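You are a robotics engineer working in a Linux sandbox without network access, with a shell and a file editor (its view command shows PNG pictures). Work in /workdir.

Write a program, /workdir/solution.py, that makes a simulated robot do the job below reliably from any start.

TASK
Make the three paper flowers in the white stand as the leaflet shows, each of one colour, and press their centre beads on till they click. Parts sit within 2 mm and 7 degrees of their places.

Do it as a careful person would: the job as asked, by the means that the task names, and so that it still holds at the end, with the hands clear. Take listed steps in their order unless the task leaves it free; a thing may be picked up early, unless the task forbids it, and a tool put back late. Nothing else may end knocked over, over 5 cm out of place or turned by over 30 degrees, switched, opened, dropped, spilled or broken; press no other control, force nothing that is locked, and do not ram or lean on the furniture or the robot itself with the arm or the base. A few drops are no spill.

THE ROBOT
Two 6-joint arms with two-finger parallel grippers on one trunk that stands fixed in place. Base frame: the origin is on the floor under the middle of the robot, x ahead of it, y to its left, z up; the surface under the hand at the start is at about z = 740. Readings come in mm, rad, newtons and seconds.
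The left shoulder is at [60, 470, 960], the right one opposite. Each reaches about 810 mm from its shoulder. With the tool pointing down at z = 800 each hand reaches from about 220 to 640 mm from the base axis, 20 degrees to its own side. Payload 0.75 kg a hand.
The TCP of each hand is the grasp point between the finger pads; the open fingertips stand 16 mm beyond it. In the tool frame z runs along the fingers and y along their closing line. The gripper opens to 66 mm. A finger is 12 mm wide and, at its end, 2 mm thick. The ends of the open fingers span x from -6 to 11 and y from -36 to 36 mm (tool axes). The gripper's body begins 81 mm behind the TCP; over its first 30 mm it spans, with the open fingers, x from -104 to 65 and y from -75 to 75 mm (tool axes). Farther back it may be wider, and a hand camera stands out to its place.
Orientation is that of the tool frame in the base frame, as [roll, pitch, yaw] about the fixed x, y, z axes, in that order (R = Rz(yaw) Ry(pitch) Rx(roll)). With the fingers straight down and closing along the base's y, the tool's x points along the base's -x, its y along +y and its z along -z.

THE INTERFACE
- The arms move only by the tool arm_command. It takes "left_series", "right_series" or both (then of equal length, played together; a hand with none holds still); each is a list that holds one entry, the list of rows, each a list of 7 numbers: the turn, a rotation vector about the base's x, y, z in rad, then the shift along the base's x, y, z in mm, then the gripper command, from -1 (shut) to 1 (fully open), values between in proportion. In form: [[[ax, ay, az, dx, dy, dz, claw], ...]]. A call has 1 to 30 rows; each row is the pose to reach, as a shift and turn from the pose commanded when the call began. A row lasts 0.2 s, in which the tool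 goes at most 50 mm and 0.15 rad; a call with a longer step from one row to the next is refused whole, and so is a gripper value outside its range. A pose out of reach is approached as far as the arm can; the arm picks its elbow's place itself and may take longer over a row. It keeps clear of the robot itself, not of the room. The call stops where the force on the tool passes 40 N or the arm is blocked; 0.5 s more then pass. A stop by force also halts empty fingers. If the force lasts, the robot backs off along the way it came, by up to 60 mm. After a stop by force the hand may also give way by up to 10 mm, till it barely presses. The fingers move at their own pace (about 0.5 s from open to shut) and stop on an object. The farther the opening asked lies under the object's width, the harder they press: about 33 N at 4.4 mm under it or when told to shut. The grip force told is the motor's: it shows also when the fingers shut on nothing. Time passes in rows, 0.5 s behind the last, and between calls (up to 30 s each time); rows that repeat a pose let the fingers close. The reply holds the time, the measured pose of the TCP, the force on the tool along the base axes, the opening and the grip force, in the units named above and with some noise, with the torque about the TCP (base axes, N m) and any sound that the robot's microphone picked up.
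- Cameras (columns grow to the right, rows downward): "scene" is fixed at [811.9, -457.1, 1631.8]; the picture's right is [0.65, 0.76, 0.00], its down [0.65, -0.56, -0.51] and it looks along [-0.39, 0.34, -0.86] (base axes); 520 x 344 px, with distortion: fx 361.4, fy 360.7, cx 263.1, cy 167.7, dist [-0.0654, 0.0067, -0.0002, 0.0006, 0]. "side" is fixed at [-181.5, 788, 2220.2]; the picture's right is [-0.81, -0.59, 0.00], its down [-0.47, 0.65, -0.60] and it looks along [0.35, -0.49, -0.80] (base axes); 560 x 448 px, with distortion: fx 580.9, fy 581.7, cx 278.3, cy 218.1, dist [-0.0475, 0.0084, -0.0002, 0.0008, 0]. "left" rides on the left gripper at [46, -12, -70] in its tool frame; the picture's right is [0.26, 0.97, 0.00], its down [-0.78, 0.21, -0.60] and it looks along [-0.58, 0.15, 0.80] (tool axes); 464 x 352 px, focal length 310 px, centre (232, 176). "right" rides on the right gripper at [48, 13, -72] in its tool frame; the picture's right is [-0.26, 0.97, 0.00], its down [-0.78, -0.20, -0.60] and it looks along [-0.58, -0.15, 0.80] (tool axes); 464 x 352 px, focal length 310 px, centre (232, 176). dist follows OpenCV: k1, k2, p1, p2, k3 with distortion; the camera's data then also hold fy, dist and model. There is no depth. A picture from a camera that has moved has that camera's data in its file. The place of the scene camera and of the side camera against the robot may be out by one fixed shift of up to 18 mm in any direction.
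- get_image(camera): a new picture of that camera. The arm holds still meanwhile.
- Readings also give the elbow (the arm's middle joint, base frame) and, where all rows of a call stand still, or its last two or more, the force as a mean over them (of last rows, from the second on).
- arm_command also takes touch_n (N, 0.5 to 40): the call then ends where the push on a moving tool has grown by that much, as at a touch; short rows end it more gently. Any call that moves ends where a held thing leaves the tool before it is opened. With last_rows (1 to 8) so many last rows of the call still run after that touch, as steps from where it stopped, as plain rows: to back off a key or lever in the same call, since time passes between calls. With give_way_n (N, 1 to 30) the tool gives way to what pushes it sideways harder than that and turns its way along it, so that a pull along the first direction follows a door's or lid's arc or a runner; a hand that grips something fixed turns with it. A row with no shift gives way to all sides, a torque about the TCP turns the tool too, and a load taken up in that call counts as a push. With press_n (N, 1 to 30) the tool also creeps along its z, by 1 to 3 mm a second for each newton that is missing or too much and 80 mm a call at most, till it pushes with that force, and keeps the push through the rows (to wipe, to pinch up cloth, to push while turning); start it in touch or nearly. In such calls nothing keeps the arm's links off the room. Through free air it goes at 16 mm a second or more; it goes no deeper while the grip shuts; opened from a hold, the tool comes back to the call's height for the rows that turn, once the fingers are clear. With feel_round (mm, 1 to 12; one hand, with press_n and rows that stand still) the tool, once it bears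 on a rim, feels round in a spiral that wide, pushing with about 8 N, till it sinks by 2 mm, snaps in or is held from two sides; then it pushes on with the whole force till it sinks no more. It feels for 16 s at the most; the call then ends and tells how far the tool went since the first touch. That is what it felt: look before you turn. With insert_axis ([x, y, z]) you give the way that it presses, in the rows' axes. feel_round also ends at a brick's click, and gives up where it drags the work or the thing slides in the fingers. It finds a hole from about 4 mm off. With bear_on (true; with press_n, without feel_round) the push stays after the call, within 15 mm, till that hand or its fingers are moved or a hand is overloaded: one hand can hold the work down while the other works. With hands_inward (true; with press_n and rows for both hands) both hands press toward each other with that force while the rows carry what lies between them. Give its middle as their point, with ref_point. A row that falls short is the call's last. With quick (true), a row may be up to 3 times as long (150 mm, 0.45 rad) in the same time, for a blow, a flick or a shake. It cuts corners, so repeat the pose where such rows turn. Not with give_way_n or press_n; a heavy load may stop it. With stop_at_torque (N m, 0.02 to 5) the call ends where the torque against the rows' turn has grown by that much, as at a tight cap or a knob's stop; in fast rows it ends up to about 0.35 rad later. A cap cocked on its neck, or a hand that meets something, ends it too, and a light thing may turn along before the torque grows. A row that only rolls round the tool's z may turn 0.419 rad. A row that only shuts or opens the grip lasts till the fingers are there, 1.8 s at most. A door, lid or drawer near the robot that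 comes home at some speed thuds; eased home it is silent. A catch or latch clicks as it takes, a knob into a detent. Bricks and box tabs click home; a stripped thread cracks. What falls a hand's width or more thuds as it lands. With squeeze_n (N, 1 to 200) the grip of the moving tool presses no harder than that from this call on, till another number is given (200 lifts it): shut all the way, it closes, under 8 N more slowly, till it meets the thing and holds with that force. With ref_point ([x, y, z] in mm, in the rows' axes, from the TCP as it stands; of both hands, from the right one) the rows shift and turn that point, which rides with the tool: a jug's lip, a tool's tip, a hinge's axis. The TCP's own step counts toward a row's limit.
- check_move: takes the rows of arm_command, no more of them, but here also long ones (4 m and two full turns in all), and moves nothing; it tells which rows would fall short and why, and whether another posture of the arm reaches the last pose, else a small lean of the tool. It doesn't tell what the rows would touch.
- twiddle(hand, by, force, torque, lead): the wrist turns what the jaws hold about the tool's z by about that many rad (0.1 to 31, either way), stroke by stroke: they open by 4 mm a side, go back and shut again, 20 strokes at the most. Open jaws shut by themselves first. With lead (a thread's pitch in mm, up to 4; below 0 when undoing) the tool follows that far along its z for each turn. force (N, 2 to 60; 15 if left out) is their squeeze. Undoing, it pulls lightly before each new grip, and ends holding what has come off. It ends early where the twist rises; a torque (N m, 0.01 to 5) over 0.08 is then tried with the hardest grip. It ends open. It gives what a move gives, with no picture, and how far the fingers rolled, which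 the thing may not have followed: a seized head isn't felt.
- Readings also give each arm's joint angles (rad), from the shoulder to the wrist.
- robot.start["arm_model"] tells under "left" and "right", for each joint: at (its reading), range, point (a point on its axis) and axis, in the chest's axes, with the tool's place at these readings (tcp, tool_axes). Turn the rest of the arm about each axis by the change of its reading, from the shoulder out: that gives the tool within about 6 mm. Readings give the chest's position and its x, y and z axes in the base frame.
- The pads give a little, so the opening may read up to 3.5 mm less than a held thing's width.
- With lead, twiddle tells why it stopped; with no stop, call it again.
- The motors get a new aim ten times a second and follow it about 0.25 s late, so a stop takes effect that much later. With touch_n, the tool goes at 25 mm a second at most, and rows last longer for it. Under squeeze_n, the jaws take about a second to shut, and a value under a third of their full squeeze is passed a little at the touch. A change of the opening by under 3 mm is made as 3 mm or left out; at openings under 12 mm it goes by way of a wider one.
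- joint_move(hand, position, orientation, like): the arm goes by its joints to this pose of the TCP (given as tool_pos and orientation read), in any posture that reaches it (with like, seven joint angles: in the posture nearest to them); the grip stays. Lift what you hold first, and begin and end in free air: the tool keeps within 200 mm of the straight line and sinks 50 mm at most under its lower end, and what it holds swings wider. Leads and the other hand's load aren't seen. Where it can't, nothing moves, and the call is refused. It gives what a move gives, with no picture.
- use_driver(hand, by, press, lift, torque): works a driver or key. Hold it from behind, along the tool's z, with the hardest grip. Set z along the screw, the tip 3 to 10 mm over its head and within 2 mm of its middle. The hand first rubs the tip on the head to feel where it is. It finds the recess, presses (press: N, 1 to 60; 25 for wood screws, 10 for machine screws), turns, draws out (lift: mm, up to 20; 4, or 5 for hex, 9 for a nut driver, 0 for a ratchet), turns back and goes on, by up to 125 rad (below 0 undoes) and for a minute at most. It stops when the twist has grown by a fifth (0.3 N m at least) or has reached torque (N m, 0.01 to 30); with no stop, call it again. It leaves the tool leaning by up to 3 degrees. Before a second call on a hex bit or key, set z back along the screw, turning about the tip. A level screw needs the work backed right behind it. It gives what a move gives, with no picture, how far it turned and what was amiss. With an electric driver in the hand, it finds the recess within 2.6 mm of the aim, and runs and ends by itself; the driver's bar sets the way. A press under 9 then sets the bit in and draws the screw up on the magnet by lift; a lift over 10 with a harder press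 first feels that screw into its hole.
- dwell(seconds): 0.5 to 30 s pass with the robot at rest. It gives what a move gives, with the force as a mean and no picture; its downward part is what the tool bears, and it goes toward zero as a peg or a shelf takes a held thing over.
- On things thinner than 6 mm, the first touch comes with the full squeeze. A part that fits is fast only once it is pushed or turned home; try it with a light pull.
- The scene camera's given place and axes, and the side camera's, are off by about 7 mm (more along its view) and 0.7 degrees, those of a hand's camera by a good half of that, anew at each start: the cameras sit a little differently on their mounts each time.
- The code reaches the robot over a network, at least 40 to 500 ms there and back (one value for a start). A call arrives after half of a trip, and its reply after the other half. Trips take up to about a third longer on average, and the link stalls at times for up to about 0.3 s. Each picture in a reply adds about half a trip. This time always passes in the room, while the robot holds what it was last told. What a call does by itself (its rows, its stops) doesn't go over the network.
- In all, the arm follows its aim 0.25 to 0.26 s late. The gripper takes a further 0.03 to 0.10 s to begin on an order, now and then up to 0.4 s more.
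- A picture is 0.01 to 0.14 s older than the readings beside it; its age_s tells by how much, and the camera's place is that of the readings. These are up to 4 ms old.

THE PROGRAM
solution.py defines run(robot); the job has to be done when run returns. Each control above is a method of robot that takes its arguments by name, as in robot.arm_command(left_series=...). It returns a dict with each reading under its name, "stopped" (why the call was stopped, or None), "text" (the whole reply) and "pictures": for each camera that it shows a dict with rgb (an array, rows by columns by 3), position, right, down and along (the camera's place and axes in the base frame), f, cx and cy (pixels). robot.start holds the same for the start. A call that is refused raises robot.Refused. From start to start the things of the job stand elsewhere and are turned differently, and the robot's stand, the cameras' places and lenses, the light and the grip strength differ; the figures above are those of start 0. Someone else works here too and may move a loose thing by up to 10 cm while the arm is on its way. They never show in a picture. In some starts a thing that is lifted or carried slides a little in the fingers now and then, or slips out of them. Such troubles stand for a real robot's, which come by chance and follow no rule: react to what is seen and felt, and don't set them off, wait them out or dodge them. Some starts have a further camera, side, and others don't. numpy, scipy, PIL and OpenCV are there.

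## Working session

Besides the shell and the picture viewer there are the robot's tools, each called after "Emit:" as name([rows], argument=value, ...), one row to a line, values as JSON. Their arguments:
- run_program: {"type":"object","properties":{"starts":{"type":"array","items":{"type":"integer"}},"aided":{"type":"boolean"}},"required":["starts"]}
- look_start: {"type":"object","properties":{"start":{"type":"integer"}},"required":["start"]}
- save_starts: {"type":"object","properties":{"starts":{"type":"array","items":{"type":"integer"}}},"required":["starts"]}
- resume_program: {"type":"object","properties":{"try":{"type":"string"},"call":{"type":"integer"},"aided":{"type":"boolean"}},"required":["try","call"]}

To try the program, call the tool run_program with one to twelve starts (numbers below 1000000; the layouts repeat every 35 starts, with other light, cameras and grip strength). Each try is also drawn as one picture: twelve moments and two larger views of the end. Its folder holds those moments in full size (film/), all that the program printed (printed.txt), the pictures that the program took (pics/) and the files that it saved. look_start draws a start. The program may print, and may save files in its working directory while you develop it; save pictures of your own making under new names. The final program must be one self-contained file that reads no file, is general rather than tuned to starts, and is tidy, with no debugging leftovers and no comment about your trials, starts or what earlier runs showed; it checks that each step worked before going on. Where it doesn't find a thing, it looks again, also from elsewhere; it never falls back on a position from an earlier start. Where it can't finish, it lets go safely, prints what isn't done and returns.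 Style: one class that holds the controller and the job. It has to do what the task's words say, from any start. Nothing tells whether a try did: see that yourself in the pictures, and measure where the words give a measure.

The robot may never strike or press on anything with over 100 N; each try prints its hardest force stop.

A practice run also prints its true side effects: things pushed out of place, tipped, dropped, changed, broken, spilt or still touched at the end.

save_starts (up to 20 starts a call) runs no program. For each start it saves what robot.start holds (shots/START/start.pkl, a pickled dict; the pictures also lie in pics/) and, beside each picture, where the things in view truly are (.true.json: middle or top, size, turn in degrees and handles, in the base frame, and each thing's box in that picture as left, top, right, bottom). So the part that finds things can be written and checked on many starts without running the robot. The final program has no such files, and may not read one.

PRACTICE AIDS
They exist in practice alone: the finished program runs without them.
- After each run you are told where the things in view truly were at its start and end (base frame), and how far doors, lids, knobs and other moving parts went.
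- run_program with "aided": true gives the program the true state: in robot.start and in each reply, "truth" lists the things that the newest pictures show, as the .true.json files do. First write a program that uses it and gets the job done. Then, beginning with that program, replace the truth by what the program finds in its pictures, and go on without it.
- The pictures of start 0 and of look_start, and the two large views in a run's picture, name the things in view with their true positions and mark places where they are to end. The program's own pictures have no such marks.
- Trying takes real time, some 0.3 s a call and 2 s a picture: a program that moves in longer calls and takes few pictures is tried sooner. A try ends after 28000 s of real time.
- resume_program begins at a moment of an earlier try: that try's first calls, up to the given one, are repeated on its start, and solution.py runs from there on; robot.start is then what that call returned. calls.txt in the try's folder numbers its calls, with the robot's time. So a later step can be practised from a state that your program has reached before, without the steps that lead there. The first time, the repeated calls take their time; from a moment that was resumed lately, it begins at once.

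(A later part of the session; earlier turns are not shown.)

Emit:
run_program(starts=[204,205,206,207,208,209,210,211,212,213,214,215])

```text
start 204: the program ran to its end; ended at 1709 s after 980 calls; force stops 0; side effects: none; picture: runs/038_start204/film.png
truly, at the start (base frame, mm): white flower stand middle [462.0, -20.0, 763.0], turned -98.0 degrees; moss card middle [382.0, -300.0, 757.0], turned -90.0 degrees; flower stem middle [585.0, -385.0, 811.0], turned -90.0 degrees; leaf collar middle [669.0, -309.0, 744.0], turned 174.0 degrees; large petal cup middle [350.0, 71.0, 746.0], turned -172.0 degrees; middle petal cup middle [402.0, 332.0, 754.0], turned -73.0 degrees; small petal cup middle [564.0, 84.0, 746.0], turned 129.0 degrees; flower stem middle [515.0, -385.0, 811.0], turned -90.0 degrees; leaf collar middle [515.0, -300.0, 752.0], turned -90.0 degrees; large petal cup middle [578.0, 332.0, 754.0], turned -79.0 degrees; middle petal cup middle [442.0, 134.0, 754.0], turned -170.0 degrees; small petal cup middle [402.0, 250.0, 754.0], turned -45.0 degrees; flower stem middle [445.0, -385.0, 811.0], turned -90.0 degrees; leaf collar middle [445.0, -300.0, 752.0], turned -90.0 degrees; large petal cup middle [342.0, 147.0, 751.0], turned -4.0 degrees; middle petal cup middle [578.0, 250.0, 754.0], turned -51.0 degrees
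truly, at the end (base frame, mm): white flower stand middle [462.0, -20.0, 763.0], turned -98.0 degrees; moss card middle [463.0, -21.0, 785.0], turned 82.0 degrees; flower stem middle [462.0, -19.0, 829.0], turned -23.0 degrees; leaf collar middle [462.0, -20.0, 870.0], turned -128.0 degrees; large petal cup middle [471.0, 49.0, 861.0], turned 142.0 degrees; middle petal cup middle [472.0, 50.0, 864.0], turned -8.0 degrees; small petal cup middle [471.0, 49.0, 867.0], turned 142.0 degrees; flower stem middle [452.0, -89.0, 811.0], turned -37.0 degrees; leaf collar middle [452.0, -89.0, 852.0], turned -128.0 degrees; large petal cup middle [462.0, -20.0, 879.0], turned -97.0 degrees; middle petal cup middle [462.0, -19.0, 882.0], turned -128.0 degrees; small petal cup middle [462.0, -20.0, 885.0], turned 82.0 degrees; flower stem middle [472.0, 50.0, 811.0], turned 7.0 degrees; leaf collar middle [471.0, 50.0, 852.0], turned 172.0 degrees; large petal cup middle [452.0, -89.0, 861.0], turned 82.0 degrees; middle petal cup middle [452.0, -89.0, 864.0], turned -128.0 degrees
Trouble at 441 s: the stem missed its hole.
Trouble at 621 s: the right arm stopped (stopped in row 9 (right hand): the held thing left the tool; the commanded pose is now the measured one).
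A collar has left the hand.
Trouble at 839 s: the left arm stopped (stopped in row 8 (left hand): the held thing left the tool; the commanded pose is now the measured one).
A large cup has left the hand.
Trouble at 947 s: the large cup missed the pin.
The three flowers are made.

start 205: the program ran to its end; ended at 1352 s after 806 calls; force stops 0; side effects: none; picture: runs/038_start205/film.png
truly, at the start (base frame, mm): white flower stand middle [436.0, 5.0, 763.0], turned -152.0 degrees; moss card middle [332.0, -300.0, 757.0], turned -90.0 degrees; flower stem middle [535.0, -385.0, 811.0], turned -90.0 degrees; leaf collar middle [757.0, -295.0, 744.0], turned 35.0 degrees; large petal cup middle [440.0, 250.0, 754.0], turned -90.0 degrees; middle petal cup middle [377.0, 320.0, 754.0], turned -53.0 degrees; small petal cup middle [669.0, 250.0, 746.0], turned 17.0 degrees; flower stem middle [465.0, -385.0, 811.0], turned -90.0 degrees; leaf collar middle [339.0, -124.0, 744.0], turned 176.0 degrees; large petal cup middle [734.0, 323.0, 746.0], turned 19.0 degrees; middle petal cup middle [406.0, 141.0, 754.0], turned 84.0 degrees; small petal cup middle [352.0, 250.0, 754.0], turned -45.0 degrees; flower stem middle [395.0, -385.0, 811.0], turned -90.0 degrees; leaf collar middle [395.0, -300.0, 752.0], turned -90.0 degrees; large petal cup middle [304.0, 137.0, 754.0], turned -28.0 degrees; middle petal cup middle [528.0, 250.0, 754.0], turned -51.0 degrees
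truly, at the end (base frame, mm): white flower stand middle [436.0, 5.0, 763.0], turned -152.0 degrees; moss card middle [436.0, 5.0, 785.0], turned 28.0 degrees; flower stem middle [436.0, 5.0, 829.0], turned 103.0 degrees; leaf collar middle [435.0, 6.0, 870.0], turned -2.0 degrees; large petal cup middle [498.0, 38.0, 861.0], turned -153.0 degrees; middle petal cup middle [498.0, 38.0, 864.0], turned 57.0 degrees; small petal cup middle [498.0, 39.0, 867.0], turned -32.0 degrees; flower stem middle [374.0, -27.0, 811.0], turned -33.0 degrees; leaf collar middle [375.0, -27.0, 852.0], turned -123.0 degrees; large petal cup middle [435.0, 5.0, 879.0], turned -32.0 degrees; middle petal cup middle [435.0, 6.0, 882.0], turned 118.0 degrees; small petal cup middle [436.0, 5.0, 885.0], turned 88.0 degrees; flower stem middle [498.0, 38.0, 811.0], turned 12.0 degrees; leaf collar middle [498.0, 38.0, 852.0], turned 117.0 degrees; large petal cup middle [374.0, -28.0, 861.0], turned -93.0 degrees; middle petal cup middle [375.0, -27.0, 864.0], turned -123.0 degrees
Trouble at 399 s: the fingers missed the collar.
The three flowers are made.

start 206: the program ran to its end; ended at 1966 s after 1007 calls; force stops 0; side effects: none; picture: runs/038_start206/film.png
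truly, at the start (base frame, mm): white flower stand middle [411.0, -2.0, 763.0], turned -160.0 degrees; moss card middle [382.0, -300.0, 757.0], turned -90.0 degrees; flower stem middle [585.0, -385.0, 811.0], turned -90.0 degrees; leaf collar middle [617.0, -286.0, 752.0], turned -37.0 degrees; large petal cup middle [490.0, 250.0, 754.0], turned -90.0 degrees; middle petal cup middle [420.0, 331.0, 755.0], turned 46.0 degrees; small petal cup middle [578.0, 112.0, 747.0], turned 58.0 degrees; flower stem middle [515.0, -385.0, 811.0], turned -90.0 degrees; leaf collar middle [489.0, -250.0, 752.0], turned 0.0 degrees; large petal cup middle [578.0, 332.0, 754.0], turned -79.0 degrees; middle petal cup middle [342.0, 267.0, 750.0], turned -100.0 degrees; small petal cup middle [402.0, 250.0, 754.0], turned -45.0 degrees; flower stem middle [445.0, -385.0, 811.0], turned -90.0 degrees; leaf collar middle [588.0, -109.0, 744.0], turned 49.0 degrees; large petal cup middle [380.0, 137.0, 754.0], turned 111.0 degrees; middle petal cup middle [578.0, 250.0, 754.0], turned -51.0 degrees
truly, at the end (base frame, mm): white flower stand middle [411.0, -2.0, 763.0], turned -160.0 degrees; moss card middle [412.0, -2.0, 785.0], turned 20.0 degrees; flower stem middle [411.0, -2.0, 829.0], turned -57.0 degrees; leaf collar middle [346.0, -26.0, 852.0], turned -10.0 degrees; large petal cup middle [476.0, 22.0, 861.0], turned -161.0 degrees; middle petal cup middle [477.0, 21.0, 864.0], turned 170.0 degrees; small petal cup middle [477.0, 22.0, 867.0], turned 82.0 degrees; flower stem middle [345.0, -26.0, 811.0], turned 110.0 degrees; leaf collar middle [477.0, 22.0, 852.0], turned 109.0 degrees; large petal cup middle [411.0, -2.0, 879.0], turned -160.0 degrees; middle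 petal cup middle [410.0, -2.0, 882.0], turned -10.0 degrees; small petal cup middle [410.0, -2.0, 885.0], turned 80.0 degrees; flower stem middle [477.0, 22.0, 811.0], turned -11.0 degrees; leaf collar middle [411.0, -2.0, 870.0], turned 53.0 degrees; large petal cup middle [345.0, -26.0, 861.0], turned 139.0 degrees; middle petal cup middle [346.0, -26.0, 864.0], turned -69.0 degrees
Trouble at 1161 s: the bead sits badly in the fingers.
Trouble at 1277 s: the right arm stopped (stopped in row 1 (right hand): the held thing left the tool; the commanded pose is now the measured one).
Trouble at 1408 s: the bead isn't in its place.
Trouble at 1442 s: no grasp is found for a brown bead.
Trouble at 1525 s: the bead isn't where it was.
Trouble at 1572 s: the fingers don't get round the bead.
Trouble at 1620 s: the bead isn't where it was.
Trouble at 1696 s: the bead isn't where it was.
Trouble at 1712 s: no grasp is found for a brown bead.
Trouble at 1776 s: the bead sits badly in the fingers.
Trouble at 1952 s: the large cup lay askew.
The three flowers are made.

start 207: the program ran to its end; ended at 1651 s after 937 calls; force stops 0; side effects: none; picture: runs/038_start207/film.png
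truly, at the start (base frame, mm): white flower stand middle [475.0, -38.0, 763.0], turned 7.0 degrees; moss card middle [332.0, -350.0, 757.0], turned -90.0 degrees; flower stem middle [535.0, -435.0, 811.0], turned -90.0 degrees; leaf collar middle [584.0, -380.0, 751.0], turned -90.0 degrees; large petal cup middle [440.0, 238.0, 754.0], turned 70.0 degrees; middle petal cup middle [366.0, 307.0, 754.0], turned -180.0 degrees; small petal cup middle [705.0, 203.0, 746.0], turned 8.0 degrees; flower stem middle [465.0, -435.0, 811.0], turned -90.0 degrees; leaf collar middle [476.0, -278.0, 752.0], turned 156.0 degrees; large petal cup middle [567.0, 289.0, 754.0], turned 169.0 degrees; middle petal cup middle [301.0, 131.0, 754.0], turned -72.0 degrees; small petal cup middle [352.0, 200.0, 754.0], turned -45.0 degrees; flower stem middle [395.0, -435.0, 811.0], turned -90.0 degrees; leaf collar middle [331.0, -167.0, 744.0], turned -178.0 degrees; large petal cup middle [303.0, 18.0, 746.0], turned -64.0 degrees; middle petal cup middle [528.0, 200.0, 754.0], turned -51.0 degrees
truly, at the end (base frame, mm): white flower stand middle [475.0, -38.0, 763.0], turned 7.0 degrees; moss card middle [476.0, -38.0, 785.0], turned 7.0 degrees; flower stem middle [476.0, -38.0, 829.0], turned 126.0 degrees; leaf collar middle [476.0, -37.0, 870.0], turned -83.0 degrees; large petal cup middle [545.0, -29.0, 861.0], turned -53.0 degrees; middle petal cup middle [544.0, -29.0, 864.0], turned 97.0 degrees; small petal cup middle [545.0, -29.0, 867.0], turned 7.0 degrees; flower stem middle [406.0, -46.0, 811.0], turned -38.0 degrees; leaf collar middle [407.0, -46.0, 852.0], turned 37.0 degrees; large petal cup middle [475.0, -38.0, 879.0], turned 127.0 degrees; middle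 petal cup middle [475.0, -37.0, 882.0], turned -82.0 degrees; small petal cup middle [476.0, -38.0, 885.0], turned -172.0 degrees; flower stem middle [545.0, -29.0, 811.0], turned -1.0 degrees; leaf collar middle [544.0, -29.0, 852.0], turned 37.0 degrees; large petal cup middle [407.0, -46.0, 861.0], turned -53.0 degrees; middle petal cup middle [407.0, -46.0, 864.0], turned 157.0 degrees
Trouble at 937 s: the small cup has turned in the fingers.
Trouble at 940 s: the small cup sits badly in the fingers.
Trouble at 1222 s: the bead doesn't find the pin.
Trouble at 1414 s: the right arm stopped (stopped in row 7 (right hand): the held thing left the tool; the commanded pose is now the measured one).
A bead has left the hand.
The three flowers are made.

start 208: the program ran to its end; ended at 1780 s after 850 calls; force stops 0; side effects: none; picture: runs/038_start208/film.png
truly, at the start (base frame, mm): white flower stand middle [470.0, 105.0, 763.0], turned -39.0 degrees; moss card middle [332.0, -200.0, 757.0], turned -90.0 degrees; flower stem middle [535.0, -285.0, 811.0], turned -90.0 degrees; leaf collar middle [516.0, -30.0, 744.0], turned 88.0 degrees; large petal cup middle [440.0, 350.0, 754.0], turned -90.0 degrees; middle petal cup middle [339.0, 460.0, 754.0], turned -116.0 degrees; small petal cup middle [677.0, 346.0, 746.0], turned -84.0 degrees; flower stem middle [465.0, -285.0, 811.0], turned -90.0 degrees; leaf collar middle [465.0, -200.0, 752.0], turned -90.0 degrees; large petal cup middle [528.0, 432.0, 754.0], turned -79.0 degrees; middle petal cup middle [424.0, 276.0, 755.0], turned 18.0 degrees; small petal cup middle [352.0, 350.0, 754.0], turned -45.0 degrees; flower stem middle [395.0, -285.0, 811.0], turned -90.0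 degrees; leaf collar middle [406.0, -119.0, 752.0], turned 60.0 degrees; large petal cup middle [303.0, 202.0, 747.0], turned -24.0 degrees; middle petal cup middle [528.0, 350.0, 754.0], turned -51.0 degrees
truly, at the end (base frame, mm): white flower stand middle [470.0, 105.0, 763.0], turned -39.0 degrees; moss card middle [470.0, 106.0, 785.0], turned -39.0 degrees; flower stem middle [470.0, 104.0, 829.0], turned -114.0 degrees; leaf collar middle [415.0, 149.0, 852.0], turned 51.0 degrees; large petal cup middle [415.0, 149.0, 861.0], turned -159.0 degrees; middle petal cup middle [415.0, 150.0, 864.0], turned 111.0 degrees; small petal cup middle [416.0, 149.0, 867.0], turned -159.0 degrees; flower stem middle [524.0, 61.0, 811.0], turned 6.0 degrees; leaf collar middle [525.0, 60.0, 852.0], turned 51.0 degrees; large petal cup middle [471.0, 104.0, 879.0], turned 141.0 degrees; middle petal cup middle [471.0, 104.0, 882.0], turned 111.0 degrees; small petal cup middle [470.0, 104.0, 885.0], turned 81.0 degrees; flower stem middle [415.0, 149.0, 811.0], turned 22.0 degrees; leaf collar middle [471.0, 104.0, 870.0], turned 51.0 degrees; large petal cup middle [525.0, 61.0, 861.0], turned -99.0 degrees; middle petal cup middle [525.0, 60.0, 864.0], turned -129.0 degrees
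Trouble at 492 s: the left arm stopped (stopped in row 13 (left hand): the held thing left the tool; the commanded pose is now the measured one).
A collar has left the hand.
Trouble at 1078 s: the left arm stopped (stopped in row 2 (left hand): the held thing left the tool; the commanded pose is now the measured one).
Trouble at 1467 s: the left arm stopped (stopped in row 6 (left hand): the held thing left the tool; the commanded pose is now the measured one).
The three flowers are made.

start 209: the program ran to its end; ended at 2007 s after 1124 calls; force stops 0; side effects: none; picture: runs/038_start209/film.png
truly, at the start (base frame, mm): white flower stand middle [479.0, 101.0, 763.0], turned 10.0 degrees; moss card middle [332.0, -200.0, 757.0], turned -90.0 degrees; flower stem middle [535.0, -285.0, 811.0], turned -90.0 degrees; leaf collar middle [694.0, -229.0, 744.0], turned -71.0 degrees; large petal cup middle [300.0, 154.0, 746.0], turned -140.0 degrees; middle petal cup middle [357.0, 467.0, 754.0], turned 173.0 degrees; small petal cup middle [608.0, 197.0, 746.0], turned 178.0 degrees; flower stem middle [465.0, -285.0, 811.0], turned -90.0 degrees; leaf collar middle [482.0, -190.0, 752.0], turned -132.0 degrees; large petal cup middle [496.0, 231.0, 754.0], turned -142.0 degrees; middle petal cup middle [460.0, 318.0, 754.0], turned 177.0 degrees; small petal cup middle [352.0, 350.0, 754.0], turned -45.0 degrees; flower stem middle [395.0, -285.0, 811.0], turned -90.0 degrees; leaf collar middle [395.0, -200.0, 752.0], turned -90.0 degrees; large petal cup middle [321.0, 258.0, 754.0], turned 84.0 degrees; middle petal cup middle [528.0, 350.0, 754.0], turned -51.0 degrees
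truly, at the end (base frame, mm): white flower stand middle [477.0, 98.0, 763.0], turned 10.0 degrees; moss card middle [478.0, 98.0, 785.0], turned 10.0 degrees; flower stem middle [477.0, 99.0, 829.0], turned 45.0 degrees; leaf collar middle [478.0, 99.0, 870.0], turned -79.0 degrees; large petal cup middle [545.0, 111.0, 861.0], turned 128.0 degrees; middle petal cup middle [545.0, 111.0, 864.0], turned -88.0 degrees; small petal cup middle [545.0, 111.0, 867.0], turned -179.0 degrees; flower stem middle [408.0, 87.0, 811.0], turned -6.0 degrees; leaf collar middle [408.0, 87.0, 852.0], turned -22.0 degrees; large petal cup middle [478.0, 99.0, 879.0], turned -109.0 degrees; middle petal cup middle [478.0, 99.0, 882.0], turned 40.0 degrees; small petal cup middle [478.0, 99.0, 885.0], turned 70.0 degrees; flower stem middle [546.0, 111.0, 811.0], turned 24.0 degrees; leaf collar middle [545.0, 111.0, 852.0], turned 97.0 degrees; large petal cup middle [409.0, 86.0, 861.0], turned 129.0 degrees; middle petal cup middle [409.0, 87.0, 864.0], turned 99.0 degrees
Trouble at 921 s: the left arm stopped (stopped in row 21 (left hand): the held thing left the tool; the commanded pose is now the measured one).
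A small cup has left the hand.
Trouble at 1143 s: the bead isn't in its place.
Trouble at 1365 s: the bead doesn't find the pin.
Trouble at 1371 s: the bead sits badly in the fingers.
Trouble at 1481 s: the bead doesn't find the pin.
Trouble at 1485 s: the small cup doesn't lie as it did.
Trouble at 1544 s: the small cup lay askew.
Trouble at 1635 s: the bead doesn't find the pin.
Trouble at 1642 s: the bead sits badly in the fingers.
Trouble at 1748 s: the bead missed the pin.
Not done: the bead of the pink flower.

start 210: the program ran to its end; ended at 1594 s after 863 calls; force stops 0; side effects: none; picture: runs/038_start210/film.png
truly, at the start (base frame, mm): white flower stand middle [457.0, -30.0, 763.0], turned -87.0 degrees; moss card middle [382.0, -300.0, 757.0], turned -90.0 degrees; flower stem middle [585.0, -385.0, 811.0], turned -90.0 degrees; leaf collar middle [693.0, -281.0, 744.0], turned -164.0 degrees; large petal cup middle [471.0, 253.0, 754.0], turned 89.0 degrees; middle petal cup middle [413.0, 342.0, 754.0], turned -77.0 degrees; small petal cup middle [631.0, 329.0, 754.0], turned 91.0 degrees; flower stem middle [515.0, -385.0, 811.0], turned -90.0 degrees; leaf collar middle [515.0, -300.0, 752.0], turned -90.0 degrees; large petal cup middle [610.0, 73.0, 746.0], turned 174.0 degrees; middle petal cup middle [458.0, 143.0, 754.0], turned -44.0 degrees; small petal cup middle [408.0, 260.0, 754.0], turned -49.0 degrees; flower stem middle [445.0, -385.0, 811.0], turned -90.0 degrees; leaf collar middle [502.0, -227.0, 752.0], turned 176.0 degrees; large petal cup middle [377.0, 130.0, 751.0], turned 54.0 degrees; middle petal cup middle [584.0, 249.0, 754.0], turned -55.0 degrees
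truly, at the end (base frame, mm): white flower stand middle [457.0, -30.0, 763.0], turned -86.0 degrees; moss card middle [457.0, -29.0, 785.0], turned 94.0 degrees; flower stem middle [457.0, -30.0, 829.0], turned -26.0 degrees; leaf collar middle [456.0, -30.0, 870.0], turned -116.0 degrees; large petal cup middle [453.0, 39.0, 861.0], turned 157.0 degrees; middle petal cup middle [452.0, 39.0, 864.0], turned 126.0 degrees; small petal cup middle [453.0, 39.0, 867.0], turned 36.0 degrees; flower stem middle [462.0, -100.0, 811.0], turned -41.0 degrees; leaf collar middle [452.0, 40.0, 852.0], turned 67.0 degrees; large petal cup middle [457.0, -31.0, 879.0], turned 154.0 degrees; middle petal cup middle [456.0, -30.0, 882.0], turned 4.0 degrees; small petal cup middle [457.0, -31.0, 885.0], turned 155.0 degrees; flower stem middle [452.0, 39.0, 811.0], turned 6.0 degrees; leaf collar middle [461.0, -99.0, 852.0], turned 124.0 degrees; large petal cup middle [462.0, -100.0, 861.0], turned 95.0 degrees; middle petal cup middle [461.0, -100.0, 864.0], turned -55.0 degrees
The three flowers are made.

start 211: the program ran to its end; ended at 1539 s after 870 calls; force stops 0; side effects: none; picture: runs/038_start211/film.png
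truly, at the start (base frame, mm): white flower stand middle [431.0, 81.0, 763.0], turned -89.0 degrees; moss card middle [332.0, -200.0, 757.0], turned -90.0 degrees; flower stem middle [535.0, -285.0, 811.0], turned -90.0 degrees; leaf collar middle [533.0, -50.0, 744.0], turned -22.0 degrees; large petal cup middle [440.0, 350.0, 754.0], turned -90.0 degrees; middle petal cup middle [351.0, 467.0, 754.0], turned -50.0 degrees; small petal cup middle [729.0, 389.0, 746.0], turned -27.0 degrees; flower stem middle [465.0, -285.0, 811.0], turned -90.0 degrees; leaf collar middle [475.0, -137.0, 752.0], turned -176.0 degrees; large petal cup middle [528.0, 432.0, 754.0], turned -79.0 degrees; middle petal cup middle [475.0, 263.0, 754.0], turned 31.0 degrees; small petal cup middle [352.0, 350.0, 754.0], turned -45.0 degrees; flower stem middle [395.0, -285.0, 811.0], turned -90.0 degrees; leaf collar middle [294.0, -11.0, 744.0], turned 136.0 degrees; large petal cup middle [311.0, 220.0, 753.0], turned 37.0 degrees; middle petal cup middle [528.0, 350.0, 754.0], turned -51.0 degrees
truly, at the end (base frame, mm): white flower stand middle [429.0, 79.0, 763.0], turned -89.0 degrees; moss card middle [429.0, 80.0, 785.0], turned 91.0 degrees; flower stem middle [429.0, 79.0, 829.0], turned 1.0 degrees; leaf collar middle [430.0, 78.0, 870.0], turned -58.0 degrees; large petal cup middle [430.0, 152.0, 861.0], turned 150.0 degrees; middle petal cup middle [431.0, 151.0, 864.0], turned -119.0 degrees; small petal cup middle [430.0, 152.0, 867.0], turned 31.0 degrees; flower stem middle [431.0, 9.0, 811.0], turned -13.0 degrees; leaf collar middle [431.0, 10.0, 852.0], turned -119.0 degrees; large petal cup middle [430.0, 79.0, 879.0], turned -89.0 degrees; middle petal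 cup middle [430.0, 79.0, 882.0], turned -118.0 degrees; small petal cup middle [429.0, 79.0, 885.0], turned 31.0 degrees; flower stem middle [429.0, 150.0, 811.0], turned 17.0 degrees; leaf collar middle [430.0, 151.0, 852.0], turned 121.0 degrees; large petal cup middle [431.0, 9.0, 861.0], turned 91.0 degrees; middle petal cup middle [431.0, 10.0, 864.0], turned -179.0 degrees
Trouble at 378 s: the fingers missed the collar.
The three flowers are made.

start 212: the program ran to its end; ended at 1582 s after 865 calls; force stops 0; side effects: none; picture: runs/038_start212/film.png
truly, at the start (base frame, mm): white flower stand middle [378.0, -76.0, 763.0], turned 171.0 degrees; moss card middle [332.0, -350.0, 757.0], turned -90.0 degrees; flower stem middle [535.0, -435.0, 811.0], turned -90.0 degrees; leaf collar middle [664.0, -347.0, 744.0], turned -15.0 degrees; large petal cup middle [480.0, 98.0, 754.0], turned -105.0 degrees; middle petal cup middle [305.0, 300.0, 754.0], turned -21.0 degrees; small petal cup middle [574.0, 51.0, 746.0], turned 31.0 degrees; flower stem middle [465.0, -435.0, 811.0], turned -90.0 degrees; leaf collar middle [546.0, -165.0, 744.0], turned -177.0 degrees; large petal cup middle [528.0, 282.0, 754.0], turned -79.0 degrees; middle petal cup middle [338.0, 130.0, 755.0], turned 53.0 degrees; small petal cup middle [352.0, 200.0, 754.0], turned -45.0 degrees; flower stem middle [395.0, -435.0, 811.0], turned -90.0 degrees; leaf collar middle [395.0, -350.0, 752.0], turned -90.0 degrees; large petal cup middle [320.0, 33.0, 746.0], turned 115.0 degrees; middle petal cup middle [528.0, 200.0, 754.0], turned -51.0 degrees
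truly, at the end (base frame, mm): white flower stand middle [377.0, -78.0, 763.0], turned 171.0 degrees; moss card middle [378.0, -78.0, 785.0], turned -9.0 degrees; flower stem middle [377.0, -77.0, 829.0], turned 96.0 degrees; leaf collar middle [378.0, -77.0, 870.0], turned 20.0 degrees; large petal cup middle [308.0, -67.0, 861.0], turned -131.0 degrees; middle petal cup middle [308.0, -67.0, 864.0], turned -161.0 degrees; small petal cup middle [308.0, -67.0, 867.0], turned -11.0 degrees; flower stem middle [447.0, -89.0, 811.0], turned -54.0 degrees; leaf collar middle [447.0, -88.0, 852.0], turned -160.0 degrees; large petal cup middle [377.0, -78.0, 879.0], turned 170.0 degrees; middle petal cup middle [378.0, -78.0, 882.0], turned 140.0 degrees; small petal cup middle [378.0, -78.0, 885.0], turned 170.0 degrees; flower stem middle [308.0, -67.0, 811.0], turned 125.0 degrees; leaf collar middle [308.0, -67.0, 852.0], turned -100.0 degrees; large petal cup middle [447.0, -89.0, 861.0], turned -130.0 degrees; middle petal cup middle [447.0, -88.0, 864.0], turned -160.0 degrees
Trouble at 937 s: the middle cup missed the pin.
Trouble at 1568 s: the right arm stopped (stopped in row 3 (right hand): the held thing left the tool; the commanded pose is now the measured one).
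The three flowers are made.

start 213: the program ran to its end; ended at 1989 s after 977 calls; force stops 0; side effects: none; picture: runs/038_start213/film.png
truly, at the start (base frame, mm): white flower stand middle [483.0, 3.0, 763.0], turned 164.0 degrees; moss card middle [352.0, -304.0, 757.0], turned -90.0 degrees; flower stem middle [555.0, -389.0, 811.0], turned -90.0 degrees; leaf collar middle [588.0, -331.0, 752.0], turned 25.0 degrees; large petal cup middle [490.0, 250.0, 754.0], turned -90.0 degrees; middle petal cup middle [402.0, 332.0, 754.0], turned -73.0 degrees; small petal cup middle [705.0, 290.0, 746.0], turned 87.0 degrees; flower stem middle [485.0, -389.0, 811.0], turned -90.0 degrees; leaf collar middle [369.0, -133.0, 744.0], turned -156.0 degrees; large petal cup middle [629.0, 334.0, 754.0], turned 78.0 degrees; middle petal cup middle [490.0, 168.0, 754.0], turned -62.0 degrees; small petal cup middle [402.0, 250.0, 754.0], turned -45.0 degrees; flower stem middle [415.0, -389.0, 811.0], turned -90.0 degrees; leaf collar middle [477.0, -285.0, 752.0], turned -17.0 degrees; large petal cup middle [402.0, 168.0, 754.0], turned -68.0 degrees; middle petal cup middle [578.0, 250.0, 754.0], turned -51.0 degrees
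truly, at the end (base frame, mm): white flower stand middle [481.0, 2.0, 763.0], turned 163.0 degrees; moss card middle [481.0, 1.0, 785.0], turned -17.0 degrees; flower stem middle [481.0, 2.0, 829.0], turned 89.0 degrees; leaf collar middle [481.0, 2.0, 870.0], turned -166.0 degrees; large petal cup middle [414.0, 22.0, 861.0], turned -134.0 degrees; middle petal cup middle [414.0, 22.0, 864.0], turned 136.0 degrees; small petal cup middle [414.0, 22.0, 867.0], turned 109.0 degrees; flower stem middle [548.0, -18.0, 811.0], turned 75.0 degrees; leaf collar middle [415.0, 22.0, 852.0], turned -104.0 degrees; large petal cup middle [481.0, 2.0, 879.0], turned 44.0 degrees; middle petal cup middle [481.0, 2.0, 882.0], turned -106.0 degrees; small petal cup middle [481.0, 2.0, 885.0], turned 164.0 degrees; flower stem middle [414.0, 23.0, 811.0], turned -1.0 degrees; leaf collar middle [548.0, -18.0, 852.0], turned 135.0 degrees; large petal cup middle [549.0, -18.0, 861.0], turned 45.0 degrees; middle petal cup middle [549.0, -18.0, 864.0], turned 15.0 degrees
Trouble at 422 s: the stem missed its hole.
Trouble at 628 s: the collar missed the pin.
Trouble at 759 s: the collar isn't where it was.
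Trouble at 1673 s: the bead missed the pin.
The three flowers are made.

start 214: the program ran to its end; ended at 1925 s after 954 calls; force stops 0; side effects: none; picture: runs/038_start214/film.png
truly, at the start (base frame, mm): white flower stand middle [470.0, 41.0, 763.0], turned 156.0 degrees; moss card middle [382.0, -250.0, 757.0], turned -90.0 degrees; flower stem middle [585.0, -335.0, 811.0], turned -90.0 degrees; leaf collar middle [607.0, -127.0, 752.0], turned -15.0 degrees; large petal cup middle [490.0, 300.0, 754.0], turned -90.0 degrees; middle petal cup middle [353.0, 384.0, 754.0], turned -121.0 degrees; small petal cup middle [636.0, 158.0, 746.0], turned 110.0 degrees; flower stem middle [515.0, -335.0, 811.0], turned -90.0 degrees; leaf collar middle [515.0, -250.0, 752.0], turned -90.0 degrees; large petal cup middle [737.0, 345.0, 746.0], turned 153.0 degrees; middle petal cup middle [490.0, 218.0, 754.0], turned -62.0 degrees; small petal cup middle [402.0, 300.0, 754.0], turned -45.0 degrees; flower stem middle [445.0, -335.0, 811.0], turned -90.0 degrees; leaf collar middle [445.0, -250.0, 752.0], turned -90.0 degrees; large petal cup middle [389.0, 235.0, 755.0], turned 4.0 degrees; middle petal cup middle [578.0, 300.0, 754.0], turned -51.0 degrees
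truly, at the end (base frame, mm): white flower stand middle [469.0, 39.0, 763.0], turned 155.0 degrees; moss card middle [469.0, 38.0, 785.0], turned 155.0 degrees; flower stem middle [469.0, 38.0, 829.0], turned 72.0 degrees; leaf collar middle [470.0, 38.0, 870.0], turned 65.0 degrees; large petal cup middle [406.0, 70.0, 861.0], turned -85.0 degrees; middle petal cup middle [406.0, 69.0, 864.0], turned 4.0 degrees; small petal cup middle [406.0, 69.0, 867.0], turned 154.0 degrees; flower stem middle [533.0, 8.0, 811.0], turned -9.0 degrees; leaf collar middle [532.0, 9.0, 852.0], turned -115.0 degrees; large petal cup middle [469.0, 38.0, 879.0], turned 155.0 degrees; middle petal cup middle [468.0, 38.0, 882.0], turned -55.0 degrees; small petal cup middle [469.0, 38.0, 885.0], turned 95.0 degrees; flower stem middle [406.0, 69.0, 811.0], turned -10.0 degrees; leaf collar middle [406.0, 69.0, 852.0], turned 125.0 degrees; large petal cup middle [533.0, 8.0, 861.0], turned 155.0 degrees; middle petal cup middle [533.0, 8.0, 864.0], turned 5.0 degrees
Trouble at 678 s: the collar missed the pin.
Trouble at 722 s: the collar missed the pin.
Trouble at 852 s: the left arm stopped (stopped in row 8 (left hand): the held thing left the tool; the commanded pose is now the measured one).
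A large cup has left the hand.
The three flowers are made.

start 215: the program ran to its end; ended at 1421 s after 807 calls; force stops 0; side effects: none; picture: runs/038_start215/film.png
truly, at the start (base frame, mm): white flower stand middle [483.0, -32.0, 763.0], turned -5.0 degrees; moss card middle [332.0, -300.0, 757.0], turned -90.0 degrees; flower stem middle [535.0, -385.0, 811.0], turned -90.0 degrees; leaf collar middle [584.0, -180.0, 750.0], turned 69.0 degrees; large petal cup middle [440.0, 250.0, 754.0], turned -90.0 degrees; middle petal cup middle [574.0, 350.0, 754.0], turned 54.0 degrees; small petal cup middle [545.0, 75.0, 746.0], turned -175.0 degrees; flower stem middle [465.0, -385.0, 811.0], turned -90.0 degrees; leaf collar middle [465.0, -300.0, 752.0], turned -90.0 degrees; large petal cup middle [735.0, 286.0, 746.0], turned -178.0 degrees; middle petal cup middle [452.0, 142.0, 754.0], turned -63.0 degrees; small petal cup middle [352.0, 250.0, 754.0], turned -45.0 degrees; flower stem middle [395.0, -385.0, 811.0], turned -90.0 degrees; leaf collar middle [461.0, -159.0, 745.0], turned 42.0 degrees; large petal cup middle [317.0, 173.0, 754.0], turned -40.0 degrees; middle petal cup middle [528.0, 250.0, 754.0], turned -51.0 degrees
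truly, at the end (base frame, mm): white flower stand middle [482.0, -32.0, 763.0], turned -5.0 degrees; moss card middle [482.0, -31.0, 785.0], turned -5.0 degrees; flower stem middle [484.0, -33.0, 829.0], turned 83.0 degrees; leaf collar middle [552.0, -38.0, 852.0], turned 144.0 degrees; large petal cup middle [412.0, -25.0, 861.0], turned -6.0 degrees; middle petal cup middle [413.0, -25.0, 864.0], turned 85.0 degrees; small petal cup middle [412.0, -25.0, 867.0], turned 174.0 degrees; flower stem middle [552.0, -39.0, 811.0], turned 69.0 degrees; leaf collar middle [413.0, -25.0, 852.0], turned 25.0 degrees; large petal cup middle [486.0, -34.0, 879.0], turned 175.0 degrees; middle petal cup middle [487.0, -32.0, 882.0], turned -35.0 degrees; small petal cup middle [487.0, -33.0, 885.0], turned 115.0 degrees; flower stem middle [412.0, -26.0, 811.0], turned -20.0 degrees; leaf collar middle [486.0, -32.0, 870.0], turned 25.0 degrees; large petal cup middle [552.0, -38.0, 861.0], turned 54.0 degrees; middle petal cup middle [552.0, -38.0, 864.0], turned 24.0 degrees
Trouble at 1212 s: the bead doesn't find the pin.
The three flowers are made.
```

```bash
cd /workdir; ls runs/038_start209 runs/038_start215; ls runs/038_start209/pics | wc -l; grep -n "ASLANT\|^ASKEW\|^TRIES_PER\|patience" solution.py | head -20
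```

```text
runs/038_start209:
calls.txt
film
film.png
pics
printed.txt
solution.py

runs/038_start215:
calls.txt
film
film.png
pics
printed.txt
solution.py
462
492:TRIES_PER_GRASP = 3
496:ASKEW = 0.07
497:ASLANT = 3.6
1348:        self.steps = [Record(kind=kind, flower=flower, patience=PATIENCE) for kind, flower in leaflet]
2854:        leans = part.kind == "bead" and length(flower.lean) > ASLANT * leniency
2944:        if length(flower.lean) > ASLANT:
3033:            stuck = [step.flower for step in self.open_steps() if step.patience <= 0]
3038:            step.patience -= 0.2 if self.attempt(self.advance, step.kind, step.flower) else max(1, (self.reply["clock"] - began) / 30)
```

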